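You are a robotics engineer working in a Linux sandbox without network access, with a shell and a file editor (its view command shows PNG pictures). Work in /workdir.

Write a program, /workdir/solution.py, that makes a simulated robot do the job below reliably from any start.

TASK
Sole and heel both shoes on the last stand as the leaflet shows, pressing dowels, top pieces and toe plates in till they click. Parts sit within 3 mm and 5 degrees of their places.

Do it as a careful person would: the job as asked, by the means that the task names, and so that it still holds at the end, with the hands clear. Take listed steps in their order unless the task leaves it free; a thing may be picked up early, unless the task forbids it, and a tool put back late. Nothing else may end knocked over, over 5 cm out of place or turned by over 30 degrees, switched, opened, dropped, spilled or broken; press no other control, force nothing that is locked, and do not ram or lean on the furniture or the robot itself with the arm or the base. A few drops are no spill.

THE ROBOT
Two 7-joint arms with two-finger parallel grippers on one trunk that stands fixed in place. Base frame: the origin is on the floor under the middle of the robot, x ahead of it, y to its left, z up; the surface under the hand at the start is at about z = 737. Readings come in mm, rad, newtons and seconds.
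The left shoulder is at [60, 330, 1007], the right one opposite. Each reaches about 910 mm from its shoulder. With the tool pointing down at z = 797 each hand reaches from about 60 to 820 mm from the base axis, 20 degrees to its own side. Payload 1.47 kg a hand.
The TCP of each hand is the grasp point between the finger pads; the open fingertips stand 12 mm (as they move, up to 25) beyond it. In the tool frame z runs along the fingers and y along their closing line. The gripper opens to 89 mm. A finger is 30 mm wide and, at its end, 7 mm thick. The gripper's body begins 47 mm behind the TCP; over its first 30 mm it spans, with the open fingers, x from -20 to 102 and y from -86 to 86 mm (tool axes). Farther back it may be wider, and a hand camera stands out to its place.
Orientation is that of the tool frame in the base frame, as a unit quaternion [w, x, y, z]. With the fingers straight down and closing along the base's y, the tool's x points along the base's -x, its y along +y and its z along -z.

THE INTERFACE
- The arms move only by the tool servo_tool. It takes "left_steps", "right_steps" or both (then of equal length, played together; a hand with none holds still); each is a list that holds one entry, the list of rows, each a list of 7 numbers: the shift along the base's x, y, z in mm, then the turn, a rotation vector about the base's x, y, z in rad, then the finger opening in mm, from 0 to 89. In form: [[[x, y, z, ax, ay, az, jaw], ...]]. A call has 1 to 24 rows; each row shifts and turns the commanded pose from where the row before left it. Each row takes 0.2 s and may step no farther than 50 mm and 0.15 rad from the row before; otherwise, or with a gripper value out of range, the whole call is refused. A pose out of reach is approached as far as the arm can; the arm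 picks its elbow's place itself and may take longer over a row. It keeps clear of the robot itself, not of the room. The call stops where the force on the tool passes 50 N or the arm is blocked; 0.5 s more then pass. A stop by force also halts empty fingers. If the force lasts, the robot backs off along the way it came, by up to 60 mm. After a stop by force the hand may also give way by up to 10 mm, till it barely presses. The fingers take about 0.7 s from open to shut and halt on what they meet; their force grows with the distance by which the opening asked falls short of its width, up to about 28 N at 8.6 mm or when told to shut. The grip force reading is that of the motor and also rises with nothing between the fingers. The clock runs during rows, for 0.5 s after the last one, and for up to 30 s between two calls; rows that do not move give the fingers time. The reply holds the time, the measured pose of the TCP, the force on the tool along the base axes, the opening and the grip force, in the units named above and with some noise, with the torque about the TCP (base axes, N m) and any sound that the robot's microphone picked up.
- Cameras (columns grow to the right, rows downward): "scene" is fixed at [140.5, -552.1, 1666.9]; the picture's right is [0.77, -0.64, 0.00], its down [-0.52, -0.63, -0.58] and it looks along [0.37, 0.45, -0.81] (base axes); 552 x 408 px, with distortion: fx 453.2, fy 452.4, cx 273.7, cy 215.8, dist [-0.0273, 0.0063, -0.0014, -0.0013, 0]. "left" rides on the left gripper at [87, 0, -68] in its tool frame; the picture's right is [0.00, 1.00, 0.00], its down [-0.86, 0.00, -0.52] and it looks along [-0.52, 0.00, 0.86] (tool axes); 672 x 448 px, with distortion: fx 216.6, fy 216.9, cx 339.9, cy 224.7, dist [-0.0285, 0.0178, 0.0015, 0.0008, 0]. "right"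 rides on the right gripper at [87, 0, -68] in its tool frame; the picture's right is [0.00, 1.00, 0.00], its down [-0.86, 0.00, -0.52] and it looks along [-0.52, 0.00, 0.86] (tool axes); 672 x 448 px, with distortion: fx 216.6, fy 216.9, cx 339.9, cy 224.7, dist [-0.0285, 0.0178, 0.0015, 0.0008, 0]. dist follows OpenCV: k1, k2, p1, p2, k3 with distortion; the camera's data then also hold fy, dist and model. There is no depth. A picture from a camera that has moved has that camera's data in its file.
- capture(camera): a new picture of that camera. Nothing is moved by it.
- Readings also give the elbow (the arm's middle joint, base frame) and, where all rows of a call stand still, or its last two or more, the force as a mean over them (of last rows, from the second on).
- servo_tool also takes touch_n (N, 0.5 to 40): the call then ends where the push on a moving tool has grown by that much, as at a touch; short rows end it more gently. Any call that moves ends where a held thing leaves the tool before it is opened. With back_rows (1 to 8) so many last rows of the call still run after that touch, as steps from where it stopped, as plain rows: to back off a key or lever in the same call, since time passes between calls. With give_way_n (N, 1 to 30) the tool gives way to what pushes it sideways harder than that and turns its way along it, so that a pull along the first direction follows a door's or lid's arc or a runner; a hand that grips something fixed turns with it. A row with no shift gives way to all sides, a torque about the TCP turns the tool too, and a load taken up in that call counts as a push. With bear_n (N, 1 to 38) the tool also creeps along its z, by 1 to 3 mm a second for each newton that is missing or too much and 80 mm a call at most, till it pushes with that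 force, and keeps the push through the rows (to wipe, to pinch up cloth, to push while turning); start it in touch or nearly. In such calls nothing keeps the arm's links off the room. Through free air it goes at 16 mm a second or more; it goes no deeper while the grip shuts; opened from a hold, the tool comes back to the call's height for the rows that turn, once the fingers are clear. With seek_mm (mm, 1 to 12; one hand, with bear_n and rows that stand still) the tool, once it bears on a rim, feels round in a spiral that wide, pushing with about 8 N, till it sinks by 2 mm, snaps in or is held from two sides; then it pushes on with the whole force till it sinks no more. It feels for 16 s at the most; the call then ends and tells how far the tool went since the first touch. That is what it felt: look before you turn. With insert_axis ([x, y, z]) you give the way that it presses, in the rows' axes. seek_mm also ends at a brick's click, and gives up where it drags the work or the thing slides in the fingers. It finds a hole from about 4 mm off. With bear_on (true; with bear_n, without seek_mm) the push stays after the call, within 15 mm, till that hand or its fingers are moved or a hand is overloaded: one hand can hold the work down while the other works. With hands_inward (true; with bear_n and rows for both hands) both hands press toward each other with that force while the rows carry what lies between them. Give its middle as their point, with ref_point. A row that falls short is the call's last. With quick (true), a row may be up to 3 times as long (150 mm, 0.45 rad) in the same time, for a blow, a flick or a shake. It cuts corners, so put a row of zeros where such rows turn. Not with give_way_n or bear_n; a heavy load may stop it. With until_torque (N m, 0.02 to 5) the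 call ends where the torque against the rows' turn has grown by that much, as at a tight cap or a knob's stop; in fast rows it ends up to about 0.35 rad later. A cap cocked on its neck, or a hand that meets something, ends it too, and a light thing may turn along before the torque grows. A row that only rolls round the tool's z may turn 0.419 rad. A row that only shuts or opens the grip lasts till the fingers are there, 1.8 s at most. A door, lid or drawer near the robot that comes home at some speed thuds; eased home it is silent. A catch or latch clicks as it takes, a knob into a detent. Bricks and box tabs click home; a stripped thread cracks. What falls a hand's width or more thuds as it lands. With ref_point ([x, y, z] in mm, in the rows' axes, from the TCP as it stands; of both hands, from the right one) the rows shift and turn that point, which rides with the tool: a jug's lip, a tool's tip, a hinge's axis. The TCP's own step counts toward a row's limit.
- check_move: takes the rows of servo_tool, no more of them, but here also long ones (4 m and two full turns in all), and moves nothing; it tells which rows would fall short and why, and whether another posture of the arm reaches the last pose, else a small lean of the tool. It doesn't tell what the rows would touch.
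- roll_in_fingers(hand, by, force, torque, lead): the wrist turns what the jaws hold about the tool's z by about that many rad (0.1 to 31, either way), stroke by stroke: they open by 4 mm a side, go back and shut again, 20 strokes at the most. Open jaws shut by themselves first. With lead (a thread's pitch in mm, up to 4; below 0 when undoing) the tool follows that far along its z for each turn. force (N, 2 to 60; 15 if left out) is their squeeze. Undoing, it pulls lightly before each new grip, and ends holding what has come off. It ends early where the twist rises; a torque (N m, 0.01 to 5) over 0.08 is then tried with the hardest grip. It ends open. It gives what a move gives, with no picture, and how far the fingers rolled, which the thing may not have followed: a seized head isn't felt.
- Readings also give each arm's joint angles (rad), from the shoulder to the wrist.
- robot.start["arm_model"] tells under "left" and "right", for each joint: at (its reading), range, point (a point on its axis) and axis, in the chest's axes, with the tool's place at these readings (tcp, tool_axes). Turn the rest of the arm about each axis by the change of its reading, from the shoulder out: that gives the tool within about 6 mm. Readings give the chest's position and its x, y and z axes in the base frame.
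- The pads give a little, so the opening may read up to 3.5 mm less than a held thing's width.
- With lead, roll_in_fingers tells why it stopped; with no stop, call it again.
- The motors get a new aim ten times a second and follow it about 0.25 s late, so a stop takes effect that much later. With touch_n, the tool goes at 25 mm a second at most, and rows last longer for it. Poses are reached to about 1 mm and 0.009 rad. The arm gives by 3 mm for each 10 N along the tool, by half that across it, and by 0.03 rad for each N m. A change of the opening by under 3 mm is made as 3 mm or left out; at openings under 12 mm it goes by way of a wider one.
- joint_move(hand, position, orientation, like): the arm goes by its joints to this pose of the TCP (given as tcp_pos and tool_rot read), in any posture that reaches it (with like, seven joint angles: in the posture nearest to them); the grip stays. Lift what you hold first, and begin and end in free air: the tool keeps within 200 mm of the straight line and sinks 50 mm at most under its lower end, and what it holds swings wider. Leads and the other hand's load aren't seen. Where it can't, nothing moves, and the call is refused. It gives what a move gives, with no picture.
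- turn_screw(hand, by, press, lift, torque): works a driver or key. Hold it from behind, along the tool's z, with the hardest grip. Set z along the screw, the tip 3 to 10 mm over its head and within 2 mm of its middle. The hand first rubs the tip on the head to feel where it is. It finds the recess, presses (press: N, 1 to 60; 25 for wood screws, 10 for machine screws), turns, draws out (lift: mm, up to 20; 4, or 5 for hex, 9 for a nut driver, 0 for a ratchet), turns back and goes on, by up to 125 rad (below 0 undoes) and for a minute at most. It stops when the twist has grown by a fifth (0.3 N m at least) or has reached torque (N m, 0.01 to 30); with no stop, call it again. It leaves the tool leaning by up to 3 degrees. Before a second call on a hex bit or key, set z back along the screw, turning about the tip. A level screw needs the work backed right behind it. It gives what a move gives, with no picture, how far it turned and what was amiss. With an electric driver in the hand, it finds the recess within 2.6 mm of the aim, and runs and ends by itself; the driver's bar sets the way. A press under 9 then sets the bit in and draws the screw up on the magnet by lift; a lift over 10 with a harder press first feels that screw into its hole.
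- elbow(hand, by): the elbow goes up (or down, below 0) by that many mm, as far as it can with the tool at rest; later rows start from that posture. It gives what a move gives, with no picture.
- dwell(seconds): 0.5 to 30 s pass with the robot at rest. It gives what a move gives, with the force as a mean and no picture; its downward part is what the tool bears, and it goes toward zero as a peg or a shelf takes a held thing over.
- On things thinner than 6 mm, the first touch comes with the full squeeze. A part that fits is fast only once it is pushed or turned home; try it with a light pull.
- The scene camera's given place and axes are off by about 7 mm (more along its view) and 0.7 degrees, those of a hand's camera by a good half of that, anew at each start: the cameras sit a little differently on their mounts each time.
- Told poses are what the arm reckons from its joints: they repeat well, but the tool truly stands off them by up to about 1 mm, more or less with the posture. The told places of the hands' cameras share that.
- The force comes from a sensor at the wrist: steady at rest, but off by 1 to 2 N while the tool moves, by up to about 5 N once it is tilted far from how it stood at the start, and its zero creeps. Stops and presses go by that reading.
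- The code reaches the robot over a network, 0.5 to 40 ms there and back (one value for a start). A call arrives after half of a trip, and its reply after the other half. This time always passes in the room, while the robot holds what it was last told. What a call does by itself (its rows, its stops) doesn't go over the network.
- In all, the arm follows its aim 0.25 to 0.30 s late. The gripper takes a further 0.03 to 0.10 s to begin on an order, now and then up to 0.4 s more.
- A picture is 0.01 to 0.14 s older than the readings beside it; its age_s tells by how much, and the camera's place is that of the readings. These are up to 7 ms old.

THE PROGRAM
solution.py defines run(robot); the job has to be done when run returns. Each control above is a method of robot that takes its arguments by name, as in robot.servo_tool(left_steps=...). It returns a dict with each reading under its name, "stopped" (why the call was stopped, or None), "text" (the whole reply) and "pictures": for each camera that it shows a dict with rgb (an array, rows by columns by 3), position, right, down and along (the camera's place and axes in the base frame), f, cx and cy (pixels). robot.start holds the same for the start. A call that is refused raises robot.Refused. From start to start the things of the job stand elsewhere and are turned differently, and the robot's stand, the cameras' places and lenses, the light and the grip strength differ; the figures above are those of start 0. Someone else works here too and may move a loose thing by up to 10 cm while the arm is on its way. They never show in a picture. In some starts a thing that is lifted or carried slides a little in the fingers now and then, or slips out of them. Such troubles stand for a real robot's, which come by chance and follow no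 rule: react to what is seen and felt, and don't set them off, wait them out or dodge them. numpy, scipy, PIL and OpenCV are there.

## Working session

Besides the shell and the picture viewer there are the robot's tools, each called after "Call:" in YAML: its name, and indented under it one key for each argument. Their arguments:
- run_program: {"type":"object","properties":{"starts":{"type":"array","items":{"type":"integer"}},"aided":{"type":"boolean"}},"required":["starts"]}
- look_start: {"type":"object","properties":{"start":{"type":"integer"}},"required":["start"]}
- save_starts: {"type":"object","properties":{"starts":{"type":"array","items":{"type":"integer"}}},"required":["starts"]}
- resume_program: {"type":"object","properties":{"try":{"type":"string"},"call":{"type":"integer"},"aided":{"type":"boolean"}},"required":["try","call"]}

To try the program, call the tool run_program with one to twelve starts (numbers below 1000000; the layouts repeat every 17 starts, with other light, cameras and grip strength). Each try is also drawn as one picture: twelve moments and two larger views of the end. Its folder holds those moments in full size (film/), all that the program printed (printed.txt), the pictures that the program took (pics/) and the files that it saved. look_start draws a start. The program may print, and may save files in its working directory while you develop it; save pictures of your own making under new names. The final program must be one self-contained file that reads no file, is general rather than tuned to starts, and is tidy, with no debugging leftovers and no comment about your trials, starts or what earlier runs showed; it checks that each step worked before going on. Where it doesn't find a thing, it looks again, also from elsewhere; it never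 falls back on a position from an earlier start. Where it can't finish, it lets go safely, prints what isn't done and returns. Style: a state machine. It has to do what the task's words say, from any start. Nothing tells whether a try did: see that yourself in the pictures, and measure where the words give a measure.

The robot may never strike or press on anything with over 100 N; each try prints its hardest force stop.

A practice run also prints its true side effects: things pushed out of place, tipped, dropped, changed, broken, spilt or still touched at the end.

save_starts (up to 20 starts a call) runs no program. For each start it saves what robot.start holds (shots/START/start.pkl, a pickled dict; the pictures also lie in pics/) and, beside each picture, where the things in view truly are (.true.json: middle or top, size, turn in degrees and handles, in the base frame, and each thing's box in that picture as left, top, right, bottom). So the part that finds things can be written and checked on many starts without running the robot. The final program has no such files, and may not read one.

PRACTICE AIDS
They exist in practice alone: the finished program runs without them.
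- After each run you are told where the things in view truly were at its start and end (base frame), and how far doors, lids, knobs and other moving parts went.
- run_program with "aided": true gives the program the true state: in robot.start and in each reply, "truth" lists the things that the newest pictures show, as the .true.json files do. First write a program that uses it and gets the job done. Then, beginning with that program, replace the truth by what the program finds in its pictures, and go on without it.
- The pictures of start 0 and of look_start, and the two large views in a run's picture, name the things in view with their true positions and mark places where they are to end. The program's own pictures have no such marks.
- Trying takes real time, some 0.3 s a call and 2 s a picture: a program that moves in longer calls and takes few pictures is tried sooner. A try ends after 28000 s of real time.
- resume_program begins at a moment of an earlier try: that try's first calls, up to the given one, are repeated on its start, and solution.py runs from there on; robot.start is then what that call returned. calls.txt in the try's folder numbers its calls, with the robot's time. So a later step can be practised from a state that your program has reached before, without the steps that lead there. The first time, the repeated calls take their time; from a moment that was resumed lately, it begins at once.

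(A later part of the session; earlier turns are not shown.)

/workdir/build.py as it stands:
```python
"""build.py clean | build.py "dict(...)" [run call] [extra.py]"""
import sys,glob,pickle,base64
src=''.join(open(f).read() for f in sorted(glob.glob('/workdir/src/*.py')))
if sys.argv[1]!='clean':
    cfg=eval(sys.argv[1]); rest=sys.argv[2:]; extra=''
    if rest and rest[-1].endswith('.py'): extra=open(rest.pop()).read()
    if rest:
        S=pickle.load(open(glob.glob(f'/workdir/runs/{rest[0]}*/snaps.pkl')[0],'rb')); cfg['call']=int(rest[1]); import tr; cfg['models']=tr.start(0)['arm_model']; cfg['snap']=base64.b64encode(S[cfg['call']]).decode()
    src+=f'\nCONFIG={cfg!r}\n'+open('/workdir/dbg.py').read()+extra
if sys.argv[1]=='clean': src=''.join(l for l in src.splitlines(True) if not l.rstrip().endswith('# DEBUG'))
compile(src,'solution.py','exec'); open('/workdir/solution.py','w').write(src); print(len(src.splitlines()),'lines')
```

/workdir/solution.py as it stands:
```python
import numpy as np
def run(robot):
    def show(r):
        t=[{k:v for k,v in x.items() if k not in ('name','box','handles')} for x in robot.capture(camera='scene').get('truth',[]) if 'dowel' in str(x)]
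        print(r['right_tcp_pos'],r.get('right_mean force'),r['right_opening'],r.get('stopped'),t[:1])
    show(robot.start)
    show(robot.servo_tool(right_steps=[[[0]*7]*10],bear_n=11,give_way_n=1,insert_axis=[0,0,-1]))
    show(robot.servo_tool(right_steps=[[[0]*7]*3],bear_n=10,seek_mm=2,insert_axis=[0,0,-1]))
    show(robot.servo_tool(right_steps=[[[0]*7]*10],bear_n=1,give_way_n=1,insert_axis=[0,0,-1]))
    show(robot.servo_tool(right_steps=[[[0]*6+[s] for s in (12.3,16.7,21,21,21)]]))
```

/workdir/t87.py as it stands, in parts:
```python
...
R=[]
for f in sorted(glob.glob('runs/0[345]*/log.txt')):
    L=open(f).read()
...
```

```bash
cd /workdir && cat src/d_arm.py
```

```text
# ---------------------------------------------------------------- the arms

DOWN = frame(roll=180)                    # the fingers point down and the camera is ahead of them
CAMERA = np.array([87.0, 0.0, -68.0])     # in the tool's axes
UPPER_ARM, FOREARM, WRIST_OFFSET, HAND_LENGTH = 297.7, 351.2, 76.0, 247.0
FOREARM_KINK = np.radians(12.75)
ELBOW_RADIUS = 150.0
JOINT_LIMIT = 175.0
LEAST_STRETCH, FULL_STRETCH = 217.0, 644.0
EASY_POSTURE = [0.0, -0.5, 0.0, 2.1, 0.0, 1.4, 0.0]
WIDE_OPEN = 89.0
FELL_SHORT = "the arm fell short"
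PUSHES = (14, 26, 38, 42, 45, 48, 48)
GIVE = (0.25, 0.7)                        # how far each newton on the tool moves it outward and up

# How an arm stands: stretch is from shoulder to wrist, bend and twist are the angles of the last
# two joints, and berth is how much nearer the robot would let it come to the other arm at rest.
Posture = namedtuple("Posture", "elbow wrist stretch bend twist berth")


class Setback(Exception):
    """A step did not work out and has to be taken up afresh."""


@functools.lru_cache(maxsize=None)
def hand_balls(opening):
    """Balls (x, y, z, radius) in the tool's axes that cover the fingers, gripper and camera."""
    half, tip = opening / 2, tip_reach(opening)
    side = np.r_[grid((-15, 15), (half, half + 7), (tip,), (0,)),
                 grid((-13, -6, 0, 6, 13), (half + 2, half + 5.5), (tip - 2, tip - 9), (2,)),
                 grid((-10, 0, 10), (half + 5.5,), (tip - 20, tip - 32), (6,)),
                 grid((-8, 8), (half + 10,), (tip - 49,), (12,)),
                 grid((-9, 9), (half + 24, half + 37.5), (tip - 65,), (9,)),
                 grid((-5, 5), (half + 27,), (tip - 82,), (13,)),
                 grid((-17, 17), (12, 38), (-54,), (12,)),
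                 [(0, 24, -72, 30), (0, 16, -98, 33), (0, 10, -125, 36), (0, 42, -160, 13),
                  (86, 8, -84, 22), (-43, 6, -92, 19), (-43, 6, -108, 19)]]
    middle = np.r_[[(55, 0, -108, 15)], grid((0,), (0,), np.arange(-250, -149, 25), (40,))]
    return np.r_[side, side * [1, -1, 1, 1], middle]


@functools.lru_cache(maxsize=4096)
def posture_at(tool, shoulder, rest):
    """How an arm stands, with its elbow up, to bring the tool to a pose (given as bytes)."""
    axis, tcp = (tool := np.frombuffer(tool).reshape(4, 4))[:3, 2:].T
    wrist = flange = tcp - HAND_LENGTH * axis
    ahead = unit((flange - shoulder) * [1, 1, 0])
    for _ in range(3):
        wrist = flange - WRIST_OFFSET * ahead
        stretch, along = norm(wrist - shoulder), unit(wrist - shoulder)
        cosine = np.clip((UPPER_ARM ** 2 - FOREARM ** 2 + stretch ** 2) / (2 * stretch * UPPER_ARM), -1, 1)
        over = unit(UP - along[2] * along)
        elbow = shoulder + UPPER_ARM * (cosine * along + np.sqrt(1 - cosine ** 2) * over)
        fall = np.arctan2((elbow - wrist) @ over, (wrist - elbow) @ along) + FOREARM_KINK
        forearm = np.cos(fall) * along - np.sin(fall) * over
        ahead = unit(forearm - (forearm @ axis) * axis)
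    under = -np.sin(fall) * along - np.cos(fall) * over
    downward = unit(axis - (axis @ forearm) * forearm) @ under
    bend = angle_between(forearm, axis) * np.interp(downward, (-0.8, 0.4), (0, 1))
    twist = np.degrees(np.arctan2(-ahead @ tool[:3, 1], ahead @ tool[:3, 0]))
    other_arm = np.array([[shoulder], [rest + 80 * UP], [rest + 230 * UP]]) * [1, -1, 1]
    return Posture(elbow, wrist, stretch, bend, twist, norm(other_arm - [wrist, tcp - 150 * axis]).min() - 235)


class Link:
    """The robot, with its latest readings and the clicks and pops heard so far."""

    def __init__(self, robot):
        self.robot, self.readings, self.clicks, self.pops = robot, robot.start, 0, 0

    def call(self, control, **arguments):
        try:
            reply = getattr(self.robot, control)(**arguments)
        except self.robot.Refused as refusal:
            raise Setback(refusal) from refusal
        self.clicks += any(sound in str(reply.get("heard")) for sound in ("snap", "click"))
        self.pops += "pop" in str(reply.get("heard"))
        self.readings = {**self.readings, **reply}
        return reply


class Arm:
    """One arm with its gripper and camera."""

    def __init__(self, link, side):
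        self.link, self.side = link, side
        start = link.robot.start
        self.model, self.chest = start["arm_model"][side], frame(*start["chest position"])
        self.shoulder = apply(self.chest, self.model["point"][0])
        self.rest = shifted(DOWN, self.shoulder + [310, -110 * MIRROR[side], 20])
        self.grey = bench_tone(start["pictures"][side]["rgb"])
        self.jaw = WIDE_OPEN
        self.aim = self.tool              # where the rows sent so far have led the tool
        self.trail = [self.aim]           # the poses along the last call's rows
        self.load = 0                     # how hard the tool was last told to push
        self.fix = np.eye(4)
        self.stand = None                 # the stand's pose as this arm reckons it
        self.room = None                  # the walls and the bench, once they are known

    def reading(self, name):
        return np.array(self.link.readings[f"{self.side}_{name}"], float)

    @property
    def tool(self):
        rotation = Rotation.from_quat(np.roll(self.reading("tool_rot"), -1)).as_matrix()
        return pose_of(rotation, self.reading("tcp_pos"))

    @property
    def opening(self):
        return float(self.reading("opening"))

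    @property
    def joints(self):
        return np.degrees(self.reading("joint angles"))

    def chain(self, joints):
        """The places and axes of the joints at these angles, and the TCP's place."""
        pose, places, axes = self.chest, [], []
        for angle, place, axis in zip(joints - np.degrees(self.model["at"]), self.model["point"], self.model["axis"]):
            places.append(apply(pose, place))
            axes.append(pose[:3, :3] @ axis)
            pose = turned(pose, angle * axes[-1], places[-1])
        return np.array(places), np.array(axes), apply(pose, self.model["tcp"])

    def elbow_gap(self, joints):
        """How much room the elbow has at these angles."""
        return self.room.distance(self.chain(joints)[0][3:4])[0] - ELBOW_RADIUS if self.room else 30

    def elbow_drift(self, joints):
        """How far the elbow has swung out to a side, as a share of what is safe."""
        elbow, wrist = self.chain(joints)[0][3:5]
        aside = abs((elbow - self.shoulder) @ unit(np.cross(UP, wrist - self.shoulder)))
        return max(aside / 90, min(aside / 25, 1 - self.elbow_gap(joints) / 90))

    def safe_rows(self, path):
        """How many of the poses the arm can follow, with the least motion, before its elbow is at risk."""
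        joints = self.joints
        least_gap = min(self.elbow_gap(joints) - 1, -10)
        for count, (a, b) in enumerate(zip([self.aim] + path, path)):
            places, axes, tcp = self.chain(joints)
            slopes = np.c_[np.radians(np.cross(axes, tcp - places)), axes].T
            wanted = np.r_[(b - a)[:3, 3], turn_vector(b @ inverse(a))]
            free = abs(joints + np.linalg.pinv(slopes) @ wanted) < JOINT_LIMIT
            joints = joints + np.linalg.pinv(slopes * free) @ wanted
            if self.elbow_gap(joints) < least_gap or count > 1 and self.elbow_drift(joints) > 1:
                return count
        return len(path)

    def posture(self, tool):
        return posture_at(tool.tobytes(), tuple(self.shoulder), tuple(self.rest[:3, 3]))

    def twist(self, tool):
        return self.posture(tool).twist

    def strain(self, tool):
        """How awkward a pose is for the arm; infinite where it is out of reach."""
        _, _, stretch, bend, twist, berth = self.posture(tool)
        if not LEAST_STRETCH < stretch < FULL_STRETCH or abs(twist) > 160 or bend < 18 or berth < 12:
            return np.inf
        return (max(0, stretch - 625, 8 * (stretch - 637), 0.2 * (260 - stretch))
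                + max(0.03 * abs(twist), 0.4 * (abs(twist) - 105)) + max(0, 30 - bend))

    def leeway(self, tool):
        """How far a pose is from those at which the wrist flips over or the robot meets itself."""
        posture = self.posture(tool)
        return min(posture.bend - 6, posture.stretch - 190, posture.berth)

    def outward(self, tool):
        return unit((tool[:3, 3] - self.shoulder) * [1, 1, 0])

    def within_reach(self, tool):
        """The pose, drawn toward the shoulder or away from it as far as it must be."""
        stretch = self.posture(tool).stretch
        lacking = np.clip(stretch, LEAST_STRETCH + 3, FULL_STRETCH - 3) - stretch
        return shifted(tool, 1.1 * lacking * self.outward(tool))

    def balls(self, tool, opening):
        """The middles and radii of balls that cover the hand and the forearm."""
        hand, posture = hand_balls(round(opening)), self.posture(tool)
        forearm = np.linspace(posture.wrist, posture.elbow, 5)
        return np.r_[apply(tool, hand[:, :3]), forearm], np.r_[hand[:, 3], [60] * 4, ELBOW_RADIUS]

    def sweep(self, start, goal):
        """Poses from start to goal along which the last joint stays within its range."""
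        joint = MIRROR[self.side] * self.joints[-1]
        twists = joint + (self.twist(start) - joint + 180) % 360 - 180, self.twist(goal)
        count = int(max(norm(goal[:3, 3] - start[:3, 3]) / 40, abs(twists[1] - twists[0]) / 15)) + 1
        poses = []
        for share in np.arange(1, count) / count:
            pose = turned(start, share * swing(start[:3, 2], goal[:3, 2]), start[:3, 3])
            pose = self.within_reach(shifted(pose, share * (goal[:3, 3] - start[:3, 3])))
            poses.append(pose @ frame(yaw=np.interp(share, (0, 1), twists) - self.twist(pose)))
        return poses + [goal]

    def move(self, poses, step=32.0, rest=0, **options):
        """Take the tool through the poses and let it rest; gives the reason if it was stopped."""
        path = [self.aim]
        for a, b in zip(path + poses, poses):
            count = int(max(norm(b[:3, 3] - a[:3, 3]) / step, norm(turn_vector(b @ inverse(a))) / 7.5)) + 1
            path += [blend(a, b, (i + 1) / count) for i in range(count)]
        path = path[1:] + path[-1:] * rest
        while path:
            count = self.safe_rows(path[:24]) if step > 30 else 24
            if count == 0:
                return FELL_SHORT
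            self.trail, path = [self.aim] + path[:count], path[count:]
            rows = [np.r_[b[:3, 3] - a[:3, 3], np.radians(turn_vector(b @ inverse(a))), self.jaw].tolist()
                    for a, b in zip(self.trail, self.trail[1:])]
            reply = self.link.call("servo_tool", **{self.side + "_steps": [rows]}, **options)
            self.aim = self.trail[-1]
            if reply["stopped"] or "bear_n" in options or "out of reach" in reply["text"]:
                self.aim = self.tool
                return reply["stopped"] or (FELL_SHORT if path else None)
            if path and step > 30:
                self.raise_elbow()
        return None

    def miss(self, goal):
        """How far the fingertips are from where they would be at the goal."""
        tips = grid((-15, 15), (-15, 15), (20,))
        return norm(apply(self.tool, tips) - apply(goal, tips)).mean()

    def back_off(self):
        """Go a little way back along the last call's rows, and away from what still pushes on the hand."""
        passed = self.trail[:max(np.argmin([self.miss(pose) for pose in self.trail]), 1)]
        self.move(passed[:-3:-1], step=10, touch_n=10)
        push = self.reading("contact_force")
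        if norm(push) > 8:
            self.move([self.within_reach(shifted(self.tool, 15 * unit(push)))])

    def settle(self, goal, **options):
        """Lower the tool to a pose close by, again and again till it stands there exactly."""
        for _ in range(5):
            self.aim = blend(self.aim, self.tool, 0.6)
            stopped = self.move([shifted(goal, 2.5 * UP), goal], step=5, rest=1, **options)
            if stopped or self.miss(goal) < 0.5:
                return stopped
        return None

    def bear(self, force):
        """Push straight down on what the tool touches, giving way to all sides."""
        self.load = force
        if force <= 38:
            return self.move([], rest=10, bear_n=force, give_way_n=1, insert_axis=[0, 0, -1])
        excess = self.reading("contact_force") - force * UP
        return self.move([shifted(self.aim, 0.5 * excess)], step=1.0, rest=2)

    def rub(self, goal, force):
        """Bear on what the tool touches, and draw it toward a pose and in circles round that."""
        goal = shifted(goal, (self.tool - goal)[2, 3] * UP)
        spiral = [shifted(goal, apply(frame(yaw=yaw), (1.5 + yaw / 340, 0, 0))) for yaw in range(0, 720, 45)]
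        self.load = force
        self.move([goal, *spiral, goal], step=3, bear_n=force, insert_axis=[0, 0, -1])

    def push_till_click(self):
        """Push harder and harder; give up where the fingertips slip off."""
        start = self.tool
        for force in PUSHES:
            if self.link.clicks or self.miss(start) > 11 or self.bear(force):
                return

    def draw_back(self, height):
        """Raise the tool, and take back in the same row what the arm has given under a push."""
        tool = self.tool
        self.aim = shifted(tool, -self.load * (GIVE[0] * self.outward(tool) + GIVE[1] * UP))
        self.move([self.within_reach(shifted(tool, height * UP))], step=49.9 if self.load > 3 else 10, rest=1)
        self.aim, self.load = self.tool, 0

    def ease_jaw(self, opening):
        """Shut or open the fingers little by little, so that a part is neither wedged nor springs."""
        ends = np.maximum([self.jaw, opening], 8)
        stages = np.linspace(*ends, int(np.ptp(ends) / 3.6) + 1)[1:-1]
        rows = [[0.0] * 6 + [float(stage)] for stage in [*stages, opening, opening, opening]]
        self.link.call("servo_tool", **{self.side + "_steps": [rows]})
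        self.jaw = opening

    def raise_elbow(self):
        """Bring the elbow back over the arm where it has swung out to a side."""
        for _ in range(3):
            if self.elbow_drift(self.joints) > 0.6:
                lacking = (self.posture(self.tool).elbow - self.reading("elbow"))[2]
                self.link.call("elbow", hand=self.side, by=float(max(lacking, 0) + 10))

    def unwind(self):
        """Go by the joints to the resting pose, and into an easy posture."""
        orientation = np.roll(Rotation.from_matrix(self.rest[:3, :3]).as_quat(), 1)
        self.link.call("joint_move", hand=self.side, position=self.rest[:3, 3].tolist(),
                       orientation=orientation.tolist(), like=EASY_POSTURE)

    def view(self, picture, obstacles=None):
        return View(picture, self.fix, self.grey, self.tool, self.opening, obstacles)

    def look(self, obstacles=None):
        return self.view(self.link.call("capture", camera=self.side)["pictures"][self.side], obstacles)
```

```bash
cd /workdir && python3 build.py "dict(cap=1300, stop=8)"
```

```text
2445 lines
```

Call:
run_program:
  starts: [95,78,61,44,27,10,90,88,92,96,97,98]

```text
start 95: the program ran to its end; ended at 614 s after 285 calls; force stops 1, the hardest at 58 N; side effects: none; picture: runs/063_start95/film.png
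truly, at the start (base frame, mm): steel shank middle [585.0, -346.0, 755.0], turned 6.0 degrees; cork filler middle [646.0, -276.0, 755.0], turned 6.0 degrees; leather sole middle [625.0, -90.0, 763.0], turned 6.0 degrees; dark heel lift middle [534.0, -200.0, 756.0], turned 6.0 degrees; pale heel lift middle [733.0, -180.0, 756.0], turned 6.0 degrees; dark heel lift middle [634.0, -190.0, 756.0], turned 6.0 degrees; steel shank middle [531.0, 525.0, 755.0], turned 14.0 degrees; cork filler middle [612.0, 480.0, 755.0], turned 14.0 degrees; leather sole middle [656.0, 298.0, 763.0], turned 14.0 degrees; dark heel lift middle [533.0, 371.0, 756.0], turned 14.0 degrees; pale heel lift middle [727.0, 420.0, 756.0], turned 14.0 degrees; dark heel lift middle [630.0, 395.0, 756.0], turned 14.0 degrees; heel dowel middle [677.0, -335.0, 764.0], turned 6.0 degrees; heel dowel middle [722.0, -330.0, 764.0], turned 6.0 degrees; rubber top piece middle [543.0, -287.0, 758.0], turned 6.0 degrees; toe plate middle [633.0, -397.0, 743.0], turned -17.0 degrees
truly, at the end (base frame, mm): steel shank middle [619.0, 27.0, 865.0], turned 5.0 degrees; cork filler middle [694.0, 33.0, 872.0], turned 5.0 degrees; leather sole middle [625.0, -90.0, 763.0], turned 6.0 degrees; dark heel lift middle [534.0, -200.0, 756.0], turned 6.0 degrees; pale heel lift middle [733.0, -180.0, 756.0], turned 6.0 degrees; dark heel lift middle [634.0, -190.0, 756.0], turned 6.0 degrees; steel shank middle [608.0, 146.0, 864.0], turned 5.0 degrees; cork filler middle [683.0, 153.0, 872.0], turned 5.0 degrees; leather sole middle [656.0, 298.0, 763.0], turned 14.0 degrees; dark heel lift middle [533.0, 371.0, 756.0], turned 14.0 degrees; pale heel lift middle [727.0, 420.0, 756.0], turned 14.0 degrees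; dark heel lift middle [630.0, 395.0, 756.0], turned 14.0 degrees; heel dowel middle [562.0, 23.0, 866.0], turned 21.0 degrees; heel dowel middle [532.0, 20.0, 866.0], turned 50.0 degrees; rubber top piece middle [543.0, -288.0, 758.0], turned 6.0 degrees; toe plate middle [633.0, -397.0, 743.0], turned -17.0 degrees

start 78: the program ran to its end; ended at 696 s after 309 calls; force stops 0; side effects: none; picture: runs/063_start78/film.png
truly, at the start (base frame, mm): steel shank middle [585.0, -346.0, 764.0], turned 6.0 degrees; cork filler middle [646.0, -276.0, 764.0], turned 6.0 degrees; leather sole middle [625.0, -90.0, 772.0], turned 6.0 degrees; dark heel lift middle [534.0, -200.0, 765.0], turned 6.0 degrees; pale heel lift middle [733.0, -180.0, 765.0], turned 6.0 degrees; dark heel lift middle [634.0, -190.0, 765.0], turned 6.0 degrees; steel shank middle [531.0, 525.0, 764.0], turned 14.0 degrees; cork filler middle [612.0, 480.0, 764.0], turned 14.0 degrees; leather sole middle [656.0, 298.0, 772.0], turned 14.0 degrees; dark heel lift middle [533.0, 371.0, 765.0], turned 14.0 degrees; pale heel lift middle [727.0, 420.0, 765.0], turned 14.0 degrees; dark heel lift middle [630.0, 395.0, 765.0], turned 14.0 degrees; heel dowel middle [677.0, -335.0, 773.0], turned 6.0 degrees; heel dowel middle [722.0, -330.0, 773.0], turned 6.0 degrees; rubber top piece middle [543.0, -288.0, 766.0], turned 6.0 degrees; toe plate middle [633.0, -398.0, 752.0], turned -17.0 degrees
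truly, at the end (base frame, mm): steel shank middle [618.0, 27.0, 873.0], turned 5.0 degrees; cork filler middle [694.0, 33.0, 881.0], turned 5.0 degrees; leather sole middle [625.0, -90.0, 772.0], turned 6.0 degrees; dark heel lift middle [534.0, -200.0, 765.0], turned 6.0 degrees; pale heel lift middle [733.0, -180.0, 765.0], turned 6.0 degrees; dark heel lift middle [634.0, -190.0, 765.0], turned 6.0 degrees; steel shank middle [608.0, 146.0, 873.0], turned 5.0 degrees; cork filler middle [684.0, 153.0, 881.0], turned 4.0 degrees; leather sole middle [656.0, 298.0, 772.0], turned 14.0 degrees; dark heel lift middle [533.0, 371.0, 765.0], turned 14.0 degrees; pale heel lift middle [727.0, 420.0, 765.0], turned 14.0 degrees; dark heel lift middle [630.0, 395.0, 765.0], turned 14.0 degrees; heel dowel middle [532.0, 20.0, 875.0], turned 51.0 degrees; heel dowel middle [552.0, 142.0, 875.0], turned 20.0 degrees; rubber top piece middle [543.0, -288.0, 766.0], turned 6.0 degrees; toe plate middle [633.0, -398.0, 752.0], turned -17.0 degrees

start 61: the program ran to its end; ended at 641 s after 298 calls; force stops 1, the hardest at 53 N; side effects: none; picture: runs/063_start61/film.png
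truly, at the start (base frame, mm): steel shank middle [585.0, -346.0, 767.0], turned 6.0 degrees; cork filler middle [646.0, -276.0, 768.0], turned 6.0 degrees; leather sole middle [625.0, -90.0, 776.0], turned 6.0 degrees; dark heel lift middle [534.0, -200.0, 769.0], turned 6.0 degrees; pale heel lift middle [733.0, -180.0, 769.0], turned 6.0 degrees; dark heel lift middle [634.0, -190.0, 769.0], turned 6.0 degrees; steel shank middle [531.0, 525.0, 767.0], turned 14.0 degrees; cork filler middle [612.0, 480.0, 768.0], turned 14.0 degrees; leather sole middle [656.0, 298.0, 776.0], turned 14.0 degrees; dark heel lift middle [533.0, 371.0, 769.0], turned 14.0 degrees; pale heel lift middle [727.0, 420.0, 769.0], turned 14.0 degrees; dark heel lift middle [630.0, 395.0, 769.0], turned 14.0 degrees; heel dowel middle [677.0, -335.0, 777.0], turned 6.0 degrees; heel dowel middle [722.0, -330.0, 777.0], turned 6.0 degrees; rubber top piece middle [543.0, -288.0, 770.0], turned 6.0 degrees; toe plate middle [633.0, -398.0, 756.0], turned -17.0 degrees
truly, at the end (base frame, mm): steel shank middle [618.0, 27.0, 877.0], turned 5.0 degrees; cork filler middle [693.0, 33.0, 885.0], turned 5.0 degrees; leather sole middle [625.0, -90.0, 776.0], turned 6.0 degrees; dark heel lift middle [534.0, -200.0, 769.0], turned 6.0 degrees; pale heel lift middle [733.0, -180.0, 769.0], turned 6.0 degrees; dark heel lift middle [634.0, -190.0, 769.0], turned 6.0 degrees; steel shank middle [608.0, 147.0, 877.0], turned 5.0 degrees; cork filler middle [684.0, 153.0, 885.0], turned 5.0 degrees; leather sole middle [656.0, 298.0, 776.0], turned 14.0 degrees; dark heel lift middle [533.0, 371.0, 769.0], turned 14.0 degrees; pale heel lift middle [727.0, 420.0, 769.0], turned 14.0 degrees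; dark heel lift middle [630.0, 395.0, 769.0], turned 14.0 degrees; heel dowel middle [562.0, 22.0, 879.0], turned 21.0 degrees; heel dowel middle [533.0, 20.0, 878.0], turned 50.0 degrees; rubber top piece middle [543.0, -288.0, 770.0], turned 6.0 degrees; toe plate middle [633.0, -398.0, 756.0], turned -17.0 degrees

start 44: the program ran to its end; ended at 595 s after 275 calls; force stops 1, the hardest at 57 N; side effects: none; picture: runs/063_start44/film.png
truly, at the start (base frame, mm): steel shank middle [585.0, -346.0, 765.0], turned 6.0 degrees; cork filler middle [646.0, -276.0, 765.0], turned 6.0 degrees; leather sole middle [625.0, -90.0, 773.0], turned 6.0 degrees; dark heel lift middle [534.0, -200.0, 766.0], turned 6.0 degrees; pale heel lift middle [733.0, -180.0, 766.0], turned 6.0 degrees; dark heel lift middle [634.0, -190.0, 766.0], turned 6.0 degrees; steel shank middle [531.0, 525.0, 765.0], turned 14.0 degrees; cork filler middle [612.0, 480.0, 765.0], turned 14.0 degrees; leather sole middle [656.0, 298.0, 773.0], turned 14.0 degrees; dark heel lift middle [533.0, 371.0, 766.0], turned 14.0 degrees; pale heel lift middle [727.0, 420.0, 766.0], turned 14.0 degrees; dark heel lift middle [630.0, 395.0, 766.0], turned 14.0 degrees; heel dowel middle [677.0, -335.0, 774.0], turned 6.0 degrees; heel dowel middle [722.0, -330.0, 774.0], turned 6.0 degrees; rubber top piece middle [543.0, -288.0, 767.0], turned 6.0 degrees; toe plate middle [633.0, -398.0, 753.0], turned -17.0 degrees
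truly, at the end (base frame, mm): steel shank middle [618.0, 27.0, 874.0], turned 5.0 degrees; cork filler middle [693.0, 33.0, 882.0], turned 6.0 degrees; leather sole middle [625.0, -90.0, 773.0], turned 6.0 degrees; dark heel lift middle [534.0, -200.0, 766.0], turned 6.0 degrees; pale heel lift middle [733.0, -180.0, 766.0], turned 6.0 degrees; dark heel lift middle [634.0, -190.0, 766.0], turned 6.0 degrees; steel shank middle [608.0, 146.0, 874.0], turned 5.0 degrees; cork filler middle [684.0, 153.0, 882.0], turned 5.0 degrees; leather sole middle [656.0, 298.0, 773.0], turned 14.0 degrees; dark heel lift middle [533.0, 371.0, 766.0], turned 14.0 degrees; pale heel lift middle [727.0, 420.0, 766.0], turned 14.0 degrees; dark heel lift middle [630.0, 395.0, 766.0], turned 14.0 degrees; heel dowel middle [563.0, 23.0, 876.0], turned 20.0 degrees; heel dowel middle [533.0, 20.0, 877.0], turned 51.0 degrees; rubber top piece middle [543.0, -288.0, 767.0], turned 6.0 degrees; toe plate middle [633.0, -398.0, 753.0], turned -17.0 degrees

start 27: the program ran to its end; ended at 596 s after 270 calls; force stops 2, the hardest at 60 N; side effects: none; picture: runs/063_start27/film.png
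truly, at the start (base frame, mm): steel shank middle [585.0, -346.0, 766.0], turned 6.0 degrees; cork filler middle [646.0, -276.0, 766.0], turned 6.0 degrees; leather sole middle [625.0, -90.0, 774.0], turned 6.0 degrees; dark heel lift middle [534.0, -200.0, 767.0], turned 6.0 degrees; pale heel lift middle [733.0, -180.0, 767.0], turned 6.0 degrees; dark heel lift middle [634.0, -190.0, 767.0], turned 6.0 degrees; steel shank middle [531.0, 525.0, 766.0], turned 14.0 degrees; cork filler middle [612.0, 480.0, 766.0], turned 14.0 degrees; leather sole middle [656.0, 298.0, 774.0], turned 14.0 degrees; dark heel lift middle [533.0, 371.0, 767.0], turned 14.0 degrees; pale heel lift middle [727.0, 420.0, 767.0], turned 14.0 degrees; dark heel lift middle [630.0, 395.0, 767.0], turned 14.0 degrees; heel dowel middle [677.0, -335.0, 775.0], turned 6.0 degrees; heel dowel middle [722.0, -330.0, 775.0], turned 6.0 degrees; rubber top piece middle [543.0, -288.0, 769.0], turned 6.0 degrees; toe plate middle [633.0, -398.0, 754.0], turned -17.0 degrees
truly, at the end (base frame, mm): steel shank middle [618.0, 27.0, 875.0], turned 5.0 degrees; cork filler middle [694.0, 33.0, 883.0], turned 5.0 degrees; leather sole middle [625.0, -90.0, 774.0], turned 6.0 degrees; dark heel lift middle [534.0, -200.0, 767.0], turned 6.0 degrees; pale heel lift middle [733.0, -180.0, 767.0], turned 6.0 degrees; dark heel lift middle [634.0, -190.0, 767.0], turned 6.0 degrees; steel shank middle [608.0, 147.0, 875.0], turned 4.0 degrees; cork filler middle [684.0, 153.0, 883.0], turned 4.0 degrees; leather sole middle [656.0, 298.0, 774.0], turned 14.0 degrees; dark heel lift middle [533.0, 371.0, 767.0], turned 14.0 degrees; pale heel lift middle [727.0, 420.0, 767.0], turned 14.0 degrees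; dark heel lift middle [630.0, 395.0, 767.0], turned 14.0 degrees; heel dowel middle [563.0, 22.0, 877.0], turned 21.0 degrees; heel dowel middle [532.0, 20.0, 877.0], turned 51.0 degrees; rubber top piece middle [543.0, -288.0, 769.0], turned 6.0 degrees; toe plate middle [633.0, -398.0, 754.0], turned -17.0 degrees

start 10: the program ran to its end; ended at 701 s after 326 calls; force stops 0; side effects: none; picture: runs/063_start10/film.png
truly, at the start (base frame, mm): steel shank middle [585.0, -346.0, 768.0], turned 6.0 degrees; cork filler middle [646.0, -276.0, 768.0], turned 6.0 degrees; leather sole middle [625.0, -90.0, 776.0], turned 6.0 degrees; dark heel lift middle [534.0, -200.0, 769.0], turned 6.0 degrees; pale heel lift middle [733.0, -180.0, 769.0], turned 6.0 degrees; dark heel lift middle [634.0, -190.0, 769.0], turned 6.0 degrees; steel shank middle [531.0, 525.0, 768.0], turned 14.0 degrees; cork filler middle [612.0, 480.0, 768.0], turned 14.0 degrees; leather sole middle [656.0, 298.0, 776.0], turned 14.0 degrees; dark heel lift middle [533.0, 371.0, 769.0], turned 14.0 degrees; pale heel lift middle [727.0, 420.0, 769.0], turned 14.0 degrees; dark heel lift middle [630.0, 395.0, 769.0], turned 14.0 degrees; heel dowel middle [677.0, -335.0, 777.0], turned 6.0 degrees; heel dowel middle [722.0, -330.0, 777.0], turned 6.0 degrees; rubber top piece middle [543.0, -288.0, 771.0], turned 6.0 degrees; toe plate middle [633.0, -398.0, 756.0], turned -17.0 degrees
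truly, at the end (base frame, mm): steel shank middle [618.0, 28.0, 878.0], turned 5.0 degrees; cork filler middle [693.0, 33.0, 885.0], turned 6.0 degrees; leather sole middle [625.0, -90.0, 776.0], turned 6.0 degrees; dark heel lift middle [534.0, -200.0, 769.0], turned 6.0 degrees; pale heel lift middle [733.0, -180.0, 769.0], turned 6.0 degrees; dark heel lift middle [634.0, -190.0, 769.0], turned 6.0 degrees; steel shank middle [608.0, 147.0, 878.0], turned -174.0 degrees; cork filler middle [684.0, 153.0, 885.0], turned 5.0 degrees; leather sole middle [656.0, 298.0, 776.0], turned 14.0 degrees; dark heel lift middle [533.0, 371.0, 769.0], turned 14.0 degrees; pale heel lift middle [727.0, 420.0, 769.0], turned 14.0 degrees; dark heel lift middle [630.0, 395.0, 769.0], turned 14.0 degrees; heel dowel middle [562.0, 22.0, 880.0], turned 20.0 degrees; heel dowel middle [532.0, 20.0, 879.0], turned 50.0 degrees; rubber top piece middle [543.0, -288.0, 771.0], turned 6.0 degrees; toe plate middle [633.0, -398.0, 756.0], turned -17.0 degrees

start 90: the program ran to its end; ended at 560 s after 260 calls; force stops 1, the hardest at 50 N; side effects: none; picture: runs/063_start90/film.png
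truly, at the start (base frame, mm): steel shank middle [484.0, -445.0, 764.0], turned 5.0 degrees; cork filler middle [545.0, -377.0, 764.0], turned 5.0 degrees; leather sole middle [526.0, -191.0, 772.0], turned 5.0 degrees; dark heel lift middle [435.0, -299.0, 765.0], turned 5.0 degrees; pale heel lift middle [634.0, -282.0, 765.0], turned 5.0 degrees; dark heel lift middle [534.0, -290.0, 765.0], turned 5.0 degrees; steel shank middle [564.0, 448.0, 764.0], turned -10.0 degrees; cork filler middle [619.0, 373.0, 764.0], turned -10.0 degrees; leather sole middle [749.0, 155.0, 765.0], turned -179.0 degrees; dark heel lift middle [502.0, 307.0, 765.0], turned -10.0 degrees; pale heel lift middle [699.0, 271.0, 765.0], turned -10.0 degrees; dark heel lift middle [600.0, 289.0, 765.0], turned -10.0 degrees; heel dowel middle [576.0, -435.0, 773.0], turned 5.0 degrees; heel dowel middle [621.0, -431.0, 773.0], turned 5.0 degrees; rubber top piece middle [442.0, -387.0, 766.0], turned 5.0 degrees; toe plate middle [542.0, -504.0, 752.0], turned 148.0 degrees
truly, at the end (base frame, mm): steel shank middle [541.0, -80.0, 873.0], turned 0.0 degrees; cork filler middle [617.0, -79.0, 881.0], turned 0.0 degrees; leather sole middle [526.0, -191.0, 772.0], turned 5.0 degrees; dark heel lift middle [435.0, -299.0, 765.0], turned 5.0 degrees; pale heel lift middle [634.0, -282.0, 765.0], turned 5.0 degrees; dark heel lift middle [534.0, -290.0, 765.0], turned 5.0 degrees; steel shank middle [542.0, 41.0, 873.0], turned -1.0 degrees; cork filler middle [617.0, 40.0, 881.0], turned -1.0 degrees; leather sole middle [749.0, 155.0, 765.0], turned -179.0 degrees; dark heel lift middle [502.0, 307.0, 765.0], turned -10.0 degrees; pale heel lift middle [699.0, 271.0, 765.0], turned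 -10.0 degrees; dark heel lift middle [600.0, 289.0, 765.0], turned -10.0 degrees; heel dowel middle [485.0, -79.0, 875.0], turned 16.0 degrees; heel dowel middle [455.0, -78.0, 875.0], turned 45.0 degrees; rubber top piece middle [442.0, -387.0, 766.0], turned 5.0 degrees; toe plate middle [542.0, -504.0, 752.0], turned 148.0 degrees

start 88: the program ran to its end; ended at 576 s after 278 calls; force stops 1, the hardest at 58 N; side effects: none; picture: runs/063_start88/film.png
truly, at the start (base frame, mm): steel shank middle [497.0, -411.0, 750.0], turned 8.0 degrees; cork filler middle [555.0, -340.0, 750.0], turned 8.0 degrees; leather sole middle [527.0, -155.0, 758.0], turned 8.0 degrees; dark heel lift middle [441.0, -268.0, 751.0], turned 8.0 degrees; pale heel lift middle [639.0, -240.0, 751.0], turned 8.0 degrees; dark heel lift middle [540.0, -254.0, 751.0], turned 8.0 degrees; steel shank middle [419.0, 462.0, 750.0], turned 20.0 degrees; cork filler middle [504.0, 426.0, 750.0], turned 20.0 degrees; leather sole middle [567.0, 250.0, 758.0], turned 20.0 degrees; dark heel lift middle [437.0, 309.0, 751.0], turned 20.0 degrees; pale heel lift middle [625.0, 378.0, 751.0], turned 20.0 degrees; dark heel lift middle [531.0, 343.0, 751.0], turned 20.0 degrees; heel dowel middle [589.0, -397.0, 759.0], turned 8.0 degrees; heel dowel middle [633.0, -390.0, 759.0], turned 8.0 degrees; rubber top piece middle [453.0, -355.0, 753.0], turned 8.0 degrees; toe plate middle [444.0, -495.0, 738.0], turned 111.0 degrees
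truly, at the end (base frame, mm): steel shank middle [495.0, -36.0, 860.0], turned 7.0 degrees; cork filler middle [570.0, -28.0, 867.0], turned 6.0 degrees; leather sole middle [527.0, -155.0, 758.0], turned 8.0 degrees; dark heel lift middle [441.0, -268.0, 751.0], turned 8.0 degrees; pale heel lift middle [639.0, -240.0, 751.0], turned 8.0 degrees; dark heel lift middle [540.0, -254.0, 751.0], turned 8.0 degrees; steel shank middle [481.0, 82.0, 860.0], turned 7.0 degrees; cork filler middle [557.0, 91.0, 867.0], turned 6.0 degrees; leather sole middle [567.0, 250.0, 758.0], turned 20.0 degrees; dark heel lift middle [437.0, 309.0, 751.0], turned 20.0 degrees; pale heel lift middle [625.0, 378.0, 751.0], turned 20.0 degrees; dark heel lift middle [531.0, 343.0, 751.0], turned 20.0 degrees; heel dowel middle [439.0, -43.0, 862.0], turned 23.0 degrees; heel dowel middle [409.0, -47.0, 861.0], turned 52.0 degrees; rubber top piece middle [453.0, -355.0, 753.0], turned 8.0 degrees; toe plate middle [444.0, -495.0, 738.0], turned 111.0 degrees

start 92: the program ran to its end; ended at 571 s after 253 calls; force stops 1, the hardest at 56 N; side effects: none; picture: runs/063_start92/film.png
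truly, at the start (base frame, mm): steel shank middle [382.0, -426.0, 767.0], turned 0.0 degrees; cork filler middle [449.0, -363.0, 767.0], turned 0.0 degrees; leather sole middle [446.0, -176.0, 775.0], turned 0.0 degrees; dark heel lift middle [346.0, -276.0, 768.0], turned 0.0 degrees; pale heel lift middle [546.0, -275.0, 768.0], turned 0.0 degrees; dark heel lift middle [446.0, -276.0, 768.0], turned 0.0 degrees; steel shank middle [454.0, 428.0, 767.0], turned -4.0 degrees; cork filler middle [517.0, 361.0, 767.0], turned -4.0 degrees; leather sole middle [502.0, 174.0, 775.0], turned -4.0 degrees; dark heel lift middle [408.0, 281.0, 768.0], turned -4.0 degrees; pale heel lift middle [607.0, 268.0, 768.0], turned -4.0 degrees; dark heel lift middle [508.0, 274.0, 768.0], turned -4.0 degrees; heel dowel middle [475.0, -424.0, 776.0], turned 0.0 degrees; heel dowel middle [520.0, -423.0, 776.0], turned 0.0 degrees; rubber top piece middle [346.0, -364.0, 769.0], turned 0.0 degrees; toe plate middle [608.0, -221.0, 755.0], turned 23.0 degrees
truly, at the end (base frame, mm): steel shank middle [445.0, -48.0, 876.0], turned 3.0 degrees; cork filler middle [520.0, -44.0, 884.0], turned 2.0 degrees; leather sole middle [446.0, -176.0, 775.0], turned 0.0 degrees; dark heel lift middle [346.0, -276.0, 768.0], turned 0.0 degrees; pale heel lift middle [546.0, -275.0, 768.0], turned 0.0 degrees; dark heel lift middle [446.0, -276.0, 768.0], turned 0.0 degrees; steel shank middle [439.0, 72.0, 876.0], turned 2.0 degrees; cork filler middle [515.0, 76.0, 884.0], turned 3.0 degrees; leather sole middle [502.0, 174.0, 775.0], turned -4.0 degrees; dark heel lift middle [408.0, 281.0, 768.0], turned -4.0 degrees; pale heel lift middle [607.0, 268.0, 768.0], turned -4.0 degrees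; dark heel lift middle [508.0, 274.0, 768.0], turned -4.0 degrees; heel dowel middle [389.0, -51.0, 878.0], turned 18.0 degrees; heel dowel middle [359.0, -52.0, 877.0], turned 79.0 degrees; rubber top piece middle [346.0, -364.0, 769.0], turned 0.0 degrees; heel dowel middle [384.0, 70.0, 878.0], turned -13.0 degrees

start 96: the program ran to its end; ended at 545 s after 239 calls; force stops 2, the hardest at 60 N; side effects: none; picture: runs/063_start96/film.png
truly, at the start (base frame, mm): steel shank middle [347.0, -461.0, 769.0], turned -2.0 degrees; cork filler middle [416.0, -400.0, 769.0], turned -2.0 degrees; leather sole middle [419.0, -213.0, 777.0], turned -2.0 degrees; dark heel lift middle [315.0, -310.0, 770.0], turned -2.0 degrees; pale heel lift middle [515.0, -316.0, 770.0], turned -2.0 degrees; dark heel lift middle [415.0, -313.0, 770.0], turned -2.0 degrees; steel shank middle [537.0, 383.0, 769.0], turned -11.0 degrees; cork filler middle [591.0, 309.0, 769.0], turned -11.0 degrees; leather sole middle [553.0, 126.0, 777.0], turned -11.0 degrees; dark heel lift middle [473.0, 243.0, 770.0], turned -11.0 degrees; pale heel lift middle [669.0, 205.0, 770.0], turned -11.0 degrees; dark heel lift middle [571.0, 224.0, 770.0], turned -11.0 degrees; heel dowel middle [439.0, -462.0, 778.0], turned -2.0 degrees; heel dowel middle [484.0, -463.0, 778.0], turned -2.0 degrees; rubber top piece middle [312.0, -398.0, 771.0], turned -2.0 degrees; toe plate middle [580.0, -249.0, 757.0], turned 140.0 degrees
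truly, at the end (base frame, mm): steel shank middle [423.0, -92.0, 878.0], turned -3.0 degrees; cork filler middle [499.0, -97.0, 886.0], turned -3.0 degrees; leather sole middle [419.0, -213.0, 777.0], turned -2.0 degrees; dark heel lift middle [315.0, -310.0, 770.0], turned -2.0 degrees; pale heel lift middle [515.0, -316.0, 770.0], turned -2.0 degrees; dark heel lift middle [415.0, -313.0, 770.0], turned -2.0 degrees; steel shank middle [430.0, 27.0, 878.0], turned -3.0 degrees; cork filler middle [506.0, 24.0, 886.0], turned -3.0 degrees; leather sole middle [553.0, 125.0, 777.0], turned -11.0 degrees; dark heel lift middle [473.0, 243.0, 770.0], turned -11.0 degrees; pale heel lift middle [669.0, 205.0, 770.0], turned -11.0 degrees; dark heel lift middle [571.0, 224.0, 770.0], turned -11.0 degrees; heel dowel middle [337.0, -87.0, 880.0], turned 43.0 degrees; heel dowel middle [368.0, -89.0, 880.0], turned 12.0 degrees; rubber top piece middle [312.0, -398.0, 771.0], turned -2.0 degrees; toe plate middle [580.0, -249.0, 757.0], turned 140.0 degrees

start 97: the program ran to its end; ended at 565 s after 250 calls; force stops 0; side effects: none; picture: runs/063_start97/film.png
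truly, at the start (base frame, mm): steel shank middle [358.0, -574.0, 758.0], turned -2.0 degrees; cork filler middle [428.0, -514.0, 758.0], turned -2.0 degrees; leather sole middle [434.0, -327.0, 766.0], turned -2.0 degrees; dark heel lift middle [328.0, -423.0, 759.0], turned -2.0 degrees; pale heel lift middle [528.0, -431.0, 759.0], turned -2.0 degrees; dark heel lift middle [428.0, -427.0, 759.0], turned -2.0 degrees; steel shank middle [474.0, 323.0, 758.0], turned -6.0 degrees; cork filler middle [534.0, 253.0, 758.0], turned -6.0 degrees; leather sole middle [512.0, 68.0, 766.0], turned -6.0 degrees; dark heel lift middle [422.0, 178.0, 759.0], turned -6.0 degrees; pale heel lift middle [621.0, 157.0, 759.0], turned -6.0 degrees; dark heel lift middle [521.0, 168.0, 759.0], turned -6.0 degrees; heel dowel middle [451.0, -576.0, 767.0], turned -2.0 degrees; heel dowel middle [496.0, -578.0, 767.0], turned -2.0 degrees; rubber top piece middle [325.0, -511.0, 760.0], turned -2.0 degrees; toe plate middle [474.0, -635.0, 746.0], turned -30.0 degrees
truly, at the end (base frame, mm): steel shank middle [463.0, -178.0, 867.0], turned -3.0 degrees; cork filler middle [539.0, -183.0, 875.0], turned -4.0 degrees; leather sole middle [434.0, -327.0, 766.0], turned -2.0 degrees; dark heel lift middle [329.0, -423.0, 759.0], turned -2.0 degrees; pale heel lift middle [528.0, -431.0, 759.0], turned -2.0 degrees; dark heel lift middle [428.0, -427.0, 759.0], turned -2.0 degrees; steel shank middle [471.0, -58.0, 867.0], turned -4.0 degrees; cork filler middle [547.0, -63.0, 875.0], turned -4.0 degrees; leather sole middle [512.0, 68.0, 766.0], turned -6.0 degrees; dark heel lift middle [422.0, 178.0, 759.0], turned -6.0 degrees; pale heel lift middle [621.0, 157.0, 759.0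], turned -6.0 degrees; dark heel lift middle [521.0, 168.0, 759.0], turned -6.0 degrees; heel dowel middle [377.0, -172.0, 870.0], turned 70.0 degrees; heel dowel middle [407.0, -174.0, 870.0], turned 41.0 degrees; rubber top piece middle [325.0, -511.0, 760.0], turned -2.0 degrees; toe plate middle [474.0, -635.0, 746.0], turned -30.0 degrees

start 98: the program ran to its end; ended at 567 s after 259 calls; force stops 2, the hardest at 61 N; side effects: none; picture: runs/063_start98/film.png
truly, at the start (base frame, mm): steel shank middle [462.0, -400.0, 750.0], turned 2.0 degrees; cork filler middle [527.0, -334.0, 750.0], turned 2.0 degrees; leather sole middle [517.0, -147.0, 758.0], turned 2.0 degrees; dark heel lift middle [420.0, -251.0, 751.0], turned 2.0 degrees; pale heel lift middle [620.0, -243.0, 751.0], turned 2.0 degrees; dark heel lift middle [520.0, -247.0, 751.0], turned 2.0 degrees; steel shank middle [475.0, 431.0, 750.0], turned -1.0 degrees; cork filler middle [542.0, 367.0, 750.0], turned -1.0 degrees; leather sole middle [536.0, 180.0, 758.0], turned -1.0 degrees; dark heel lift middle [436.0, 282.0, 751.0], turned -1.0 degrees; pale heel lift middle [636.0, 278.0, 751.0], turned -1.0 degrees; dark heel lift middle [536.0, 280.0, 751.0], turned -1.0 degrees; heel dowel middle [554.0, -394.0, 759.0], turned 2.0 degrees; heel dowel middle [599.0, -392.0, 759.0], turned 2.0 degrees; rubber top piece middle [423.0, -339.0, 752.0], turned 2.0 degrees; toe plate middle [567.0, -466.0, 738.0], turned 97.0 degrees
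truly, at the end (base frame, mm): steel shank middle [518.0, -43.0, 859.0], turned 1.0 degrees; cork filler middle [594.0, -41.0, 867.0], turned 0.0 degrees; leather sole middle [517.0, -147.0, 758.0], turned 2.0 degrees; dark heel lift middle [420.0, -251.0, 751.0], turned 2.0 degrees; pale heel lift middle [620.0, -243.0, 751.0], turned 2.0 degrees; dark heel lift middle [520.0, -247.0, 751.0], turned 2.0 degrees; steel shank middle [517.0, 77.0, 859.0], turned 1.0 degrees; cork filler middle [593.0, 79.0, 867.0], turned 0.0 degrees; leather sole middle [536.0, 180.0, 758.0], turned -1.0 degrees; dark heel lift middle [436.0, 282.0, 751.0], turned -1.0 degrees; pale heel lift middle [636.0, 278.0, 751.0], turned -1.0 degrees; dark heel lift middle [536.0, 280.0, 751.0], turned -1.0 degrees; heel dowel middle [462.0, -43.0, 861.0], turned 16.0 degrees; heel dowel middle [433.0, -43.0, 861.0], turned 46.0 degrees; rubber top piece middle [423.0, -339.0, 752.0], turned 2.0 degrees; toe plate middle [567.0, -466.0, 738.0], turned 97.0 degrees
```

```bash
cd /workdir && ./ds.py 063 260; sed -i 's#runs/0\[345\]\*#runs/063*#' t87.py && python3 t87.py
```

```text
# 063_start10
# 063_start27
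# 063_start44
# 063_start61
# 063_start78
# 063_start88
# 063_start90
# 063_start92
# 063_start95
# 063_start96
# 063_start97
# 063_start98
{}
48
('063_start10', '5', 'seek', [0.3, -1.4, 0.6], 0.5, 2.6)
('063_start10', '6', 'seek', [0.7, -0.5, -0.8], 0.2, 2.8)
('063_start78', '5', 'seek', [0.8, 0.3, 1.0], 0.5, 2.9)
('063_start78', '7', 'seek', [0.4, 0.7, 0.5], 0.8, 2.5)
('063_start88', '5', 'seek', [0.4, 0.8, 0.6], 1.0, 2.8)
('063_start88', '6', 'seek', [0.7, -1.2, -1.5], -0.2, 2.0)
('063_start96', '7', 'seek', [-0.7, 0.8, 2.0], 0.4, 1.9)
('063_start97', '5', 'seek', [1.2, 0.6, -1.7], 0.5, 2.2)
('063_start98', '6', 'seek', [-1.1, 2.2, 1.3], 0.9, 2.9)
seek 48 Fz [-0.995  0.6    2.165] short [0.27 2.3  3.43] before [2.305 4.5   5.765]
0 4 46 [1.9 2.8 4.5 5.6 6. ]
4 4.5 1 [5.5 5.5 5.5 5.5 5.5]
```

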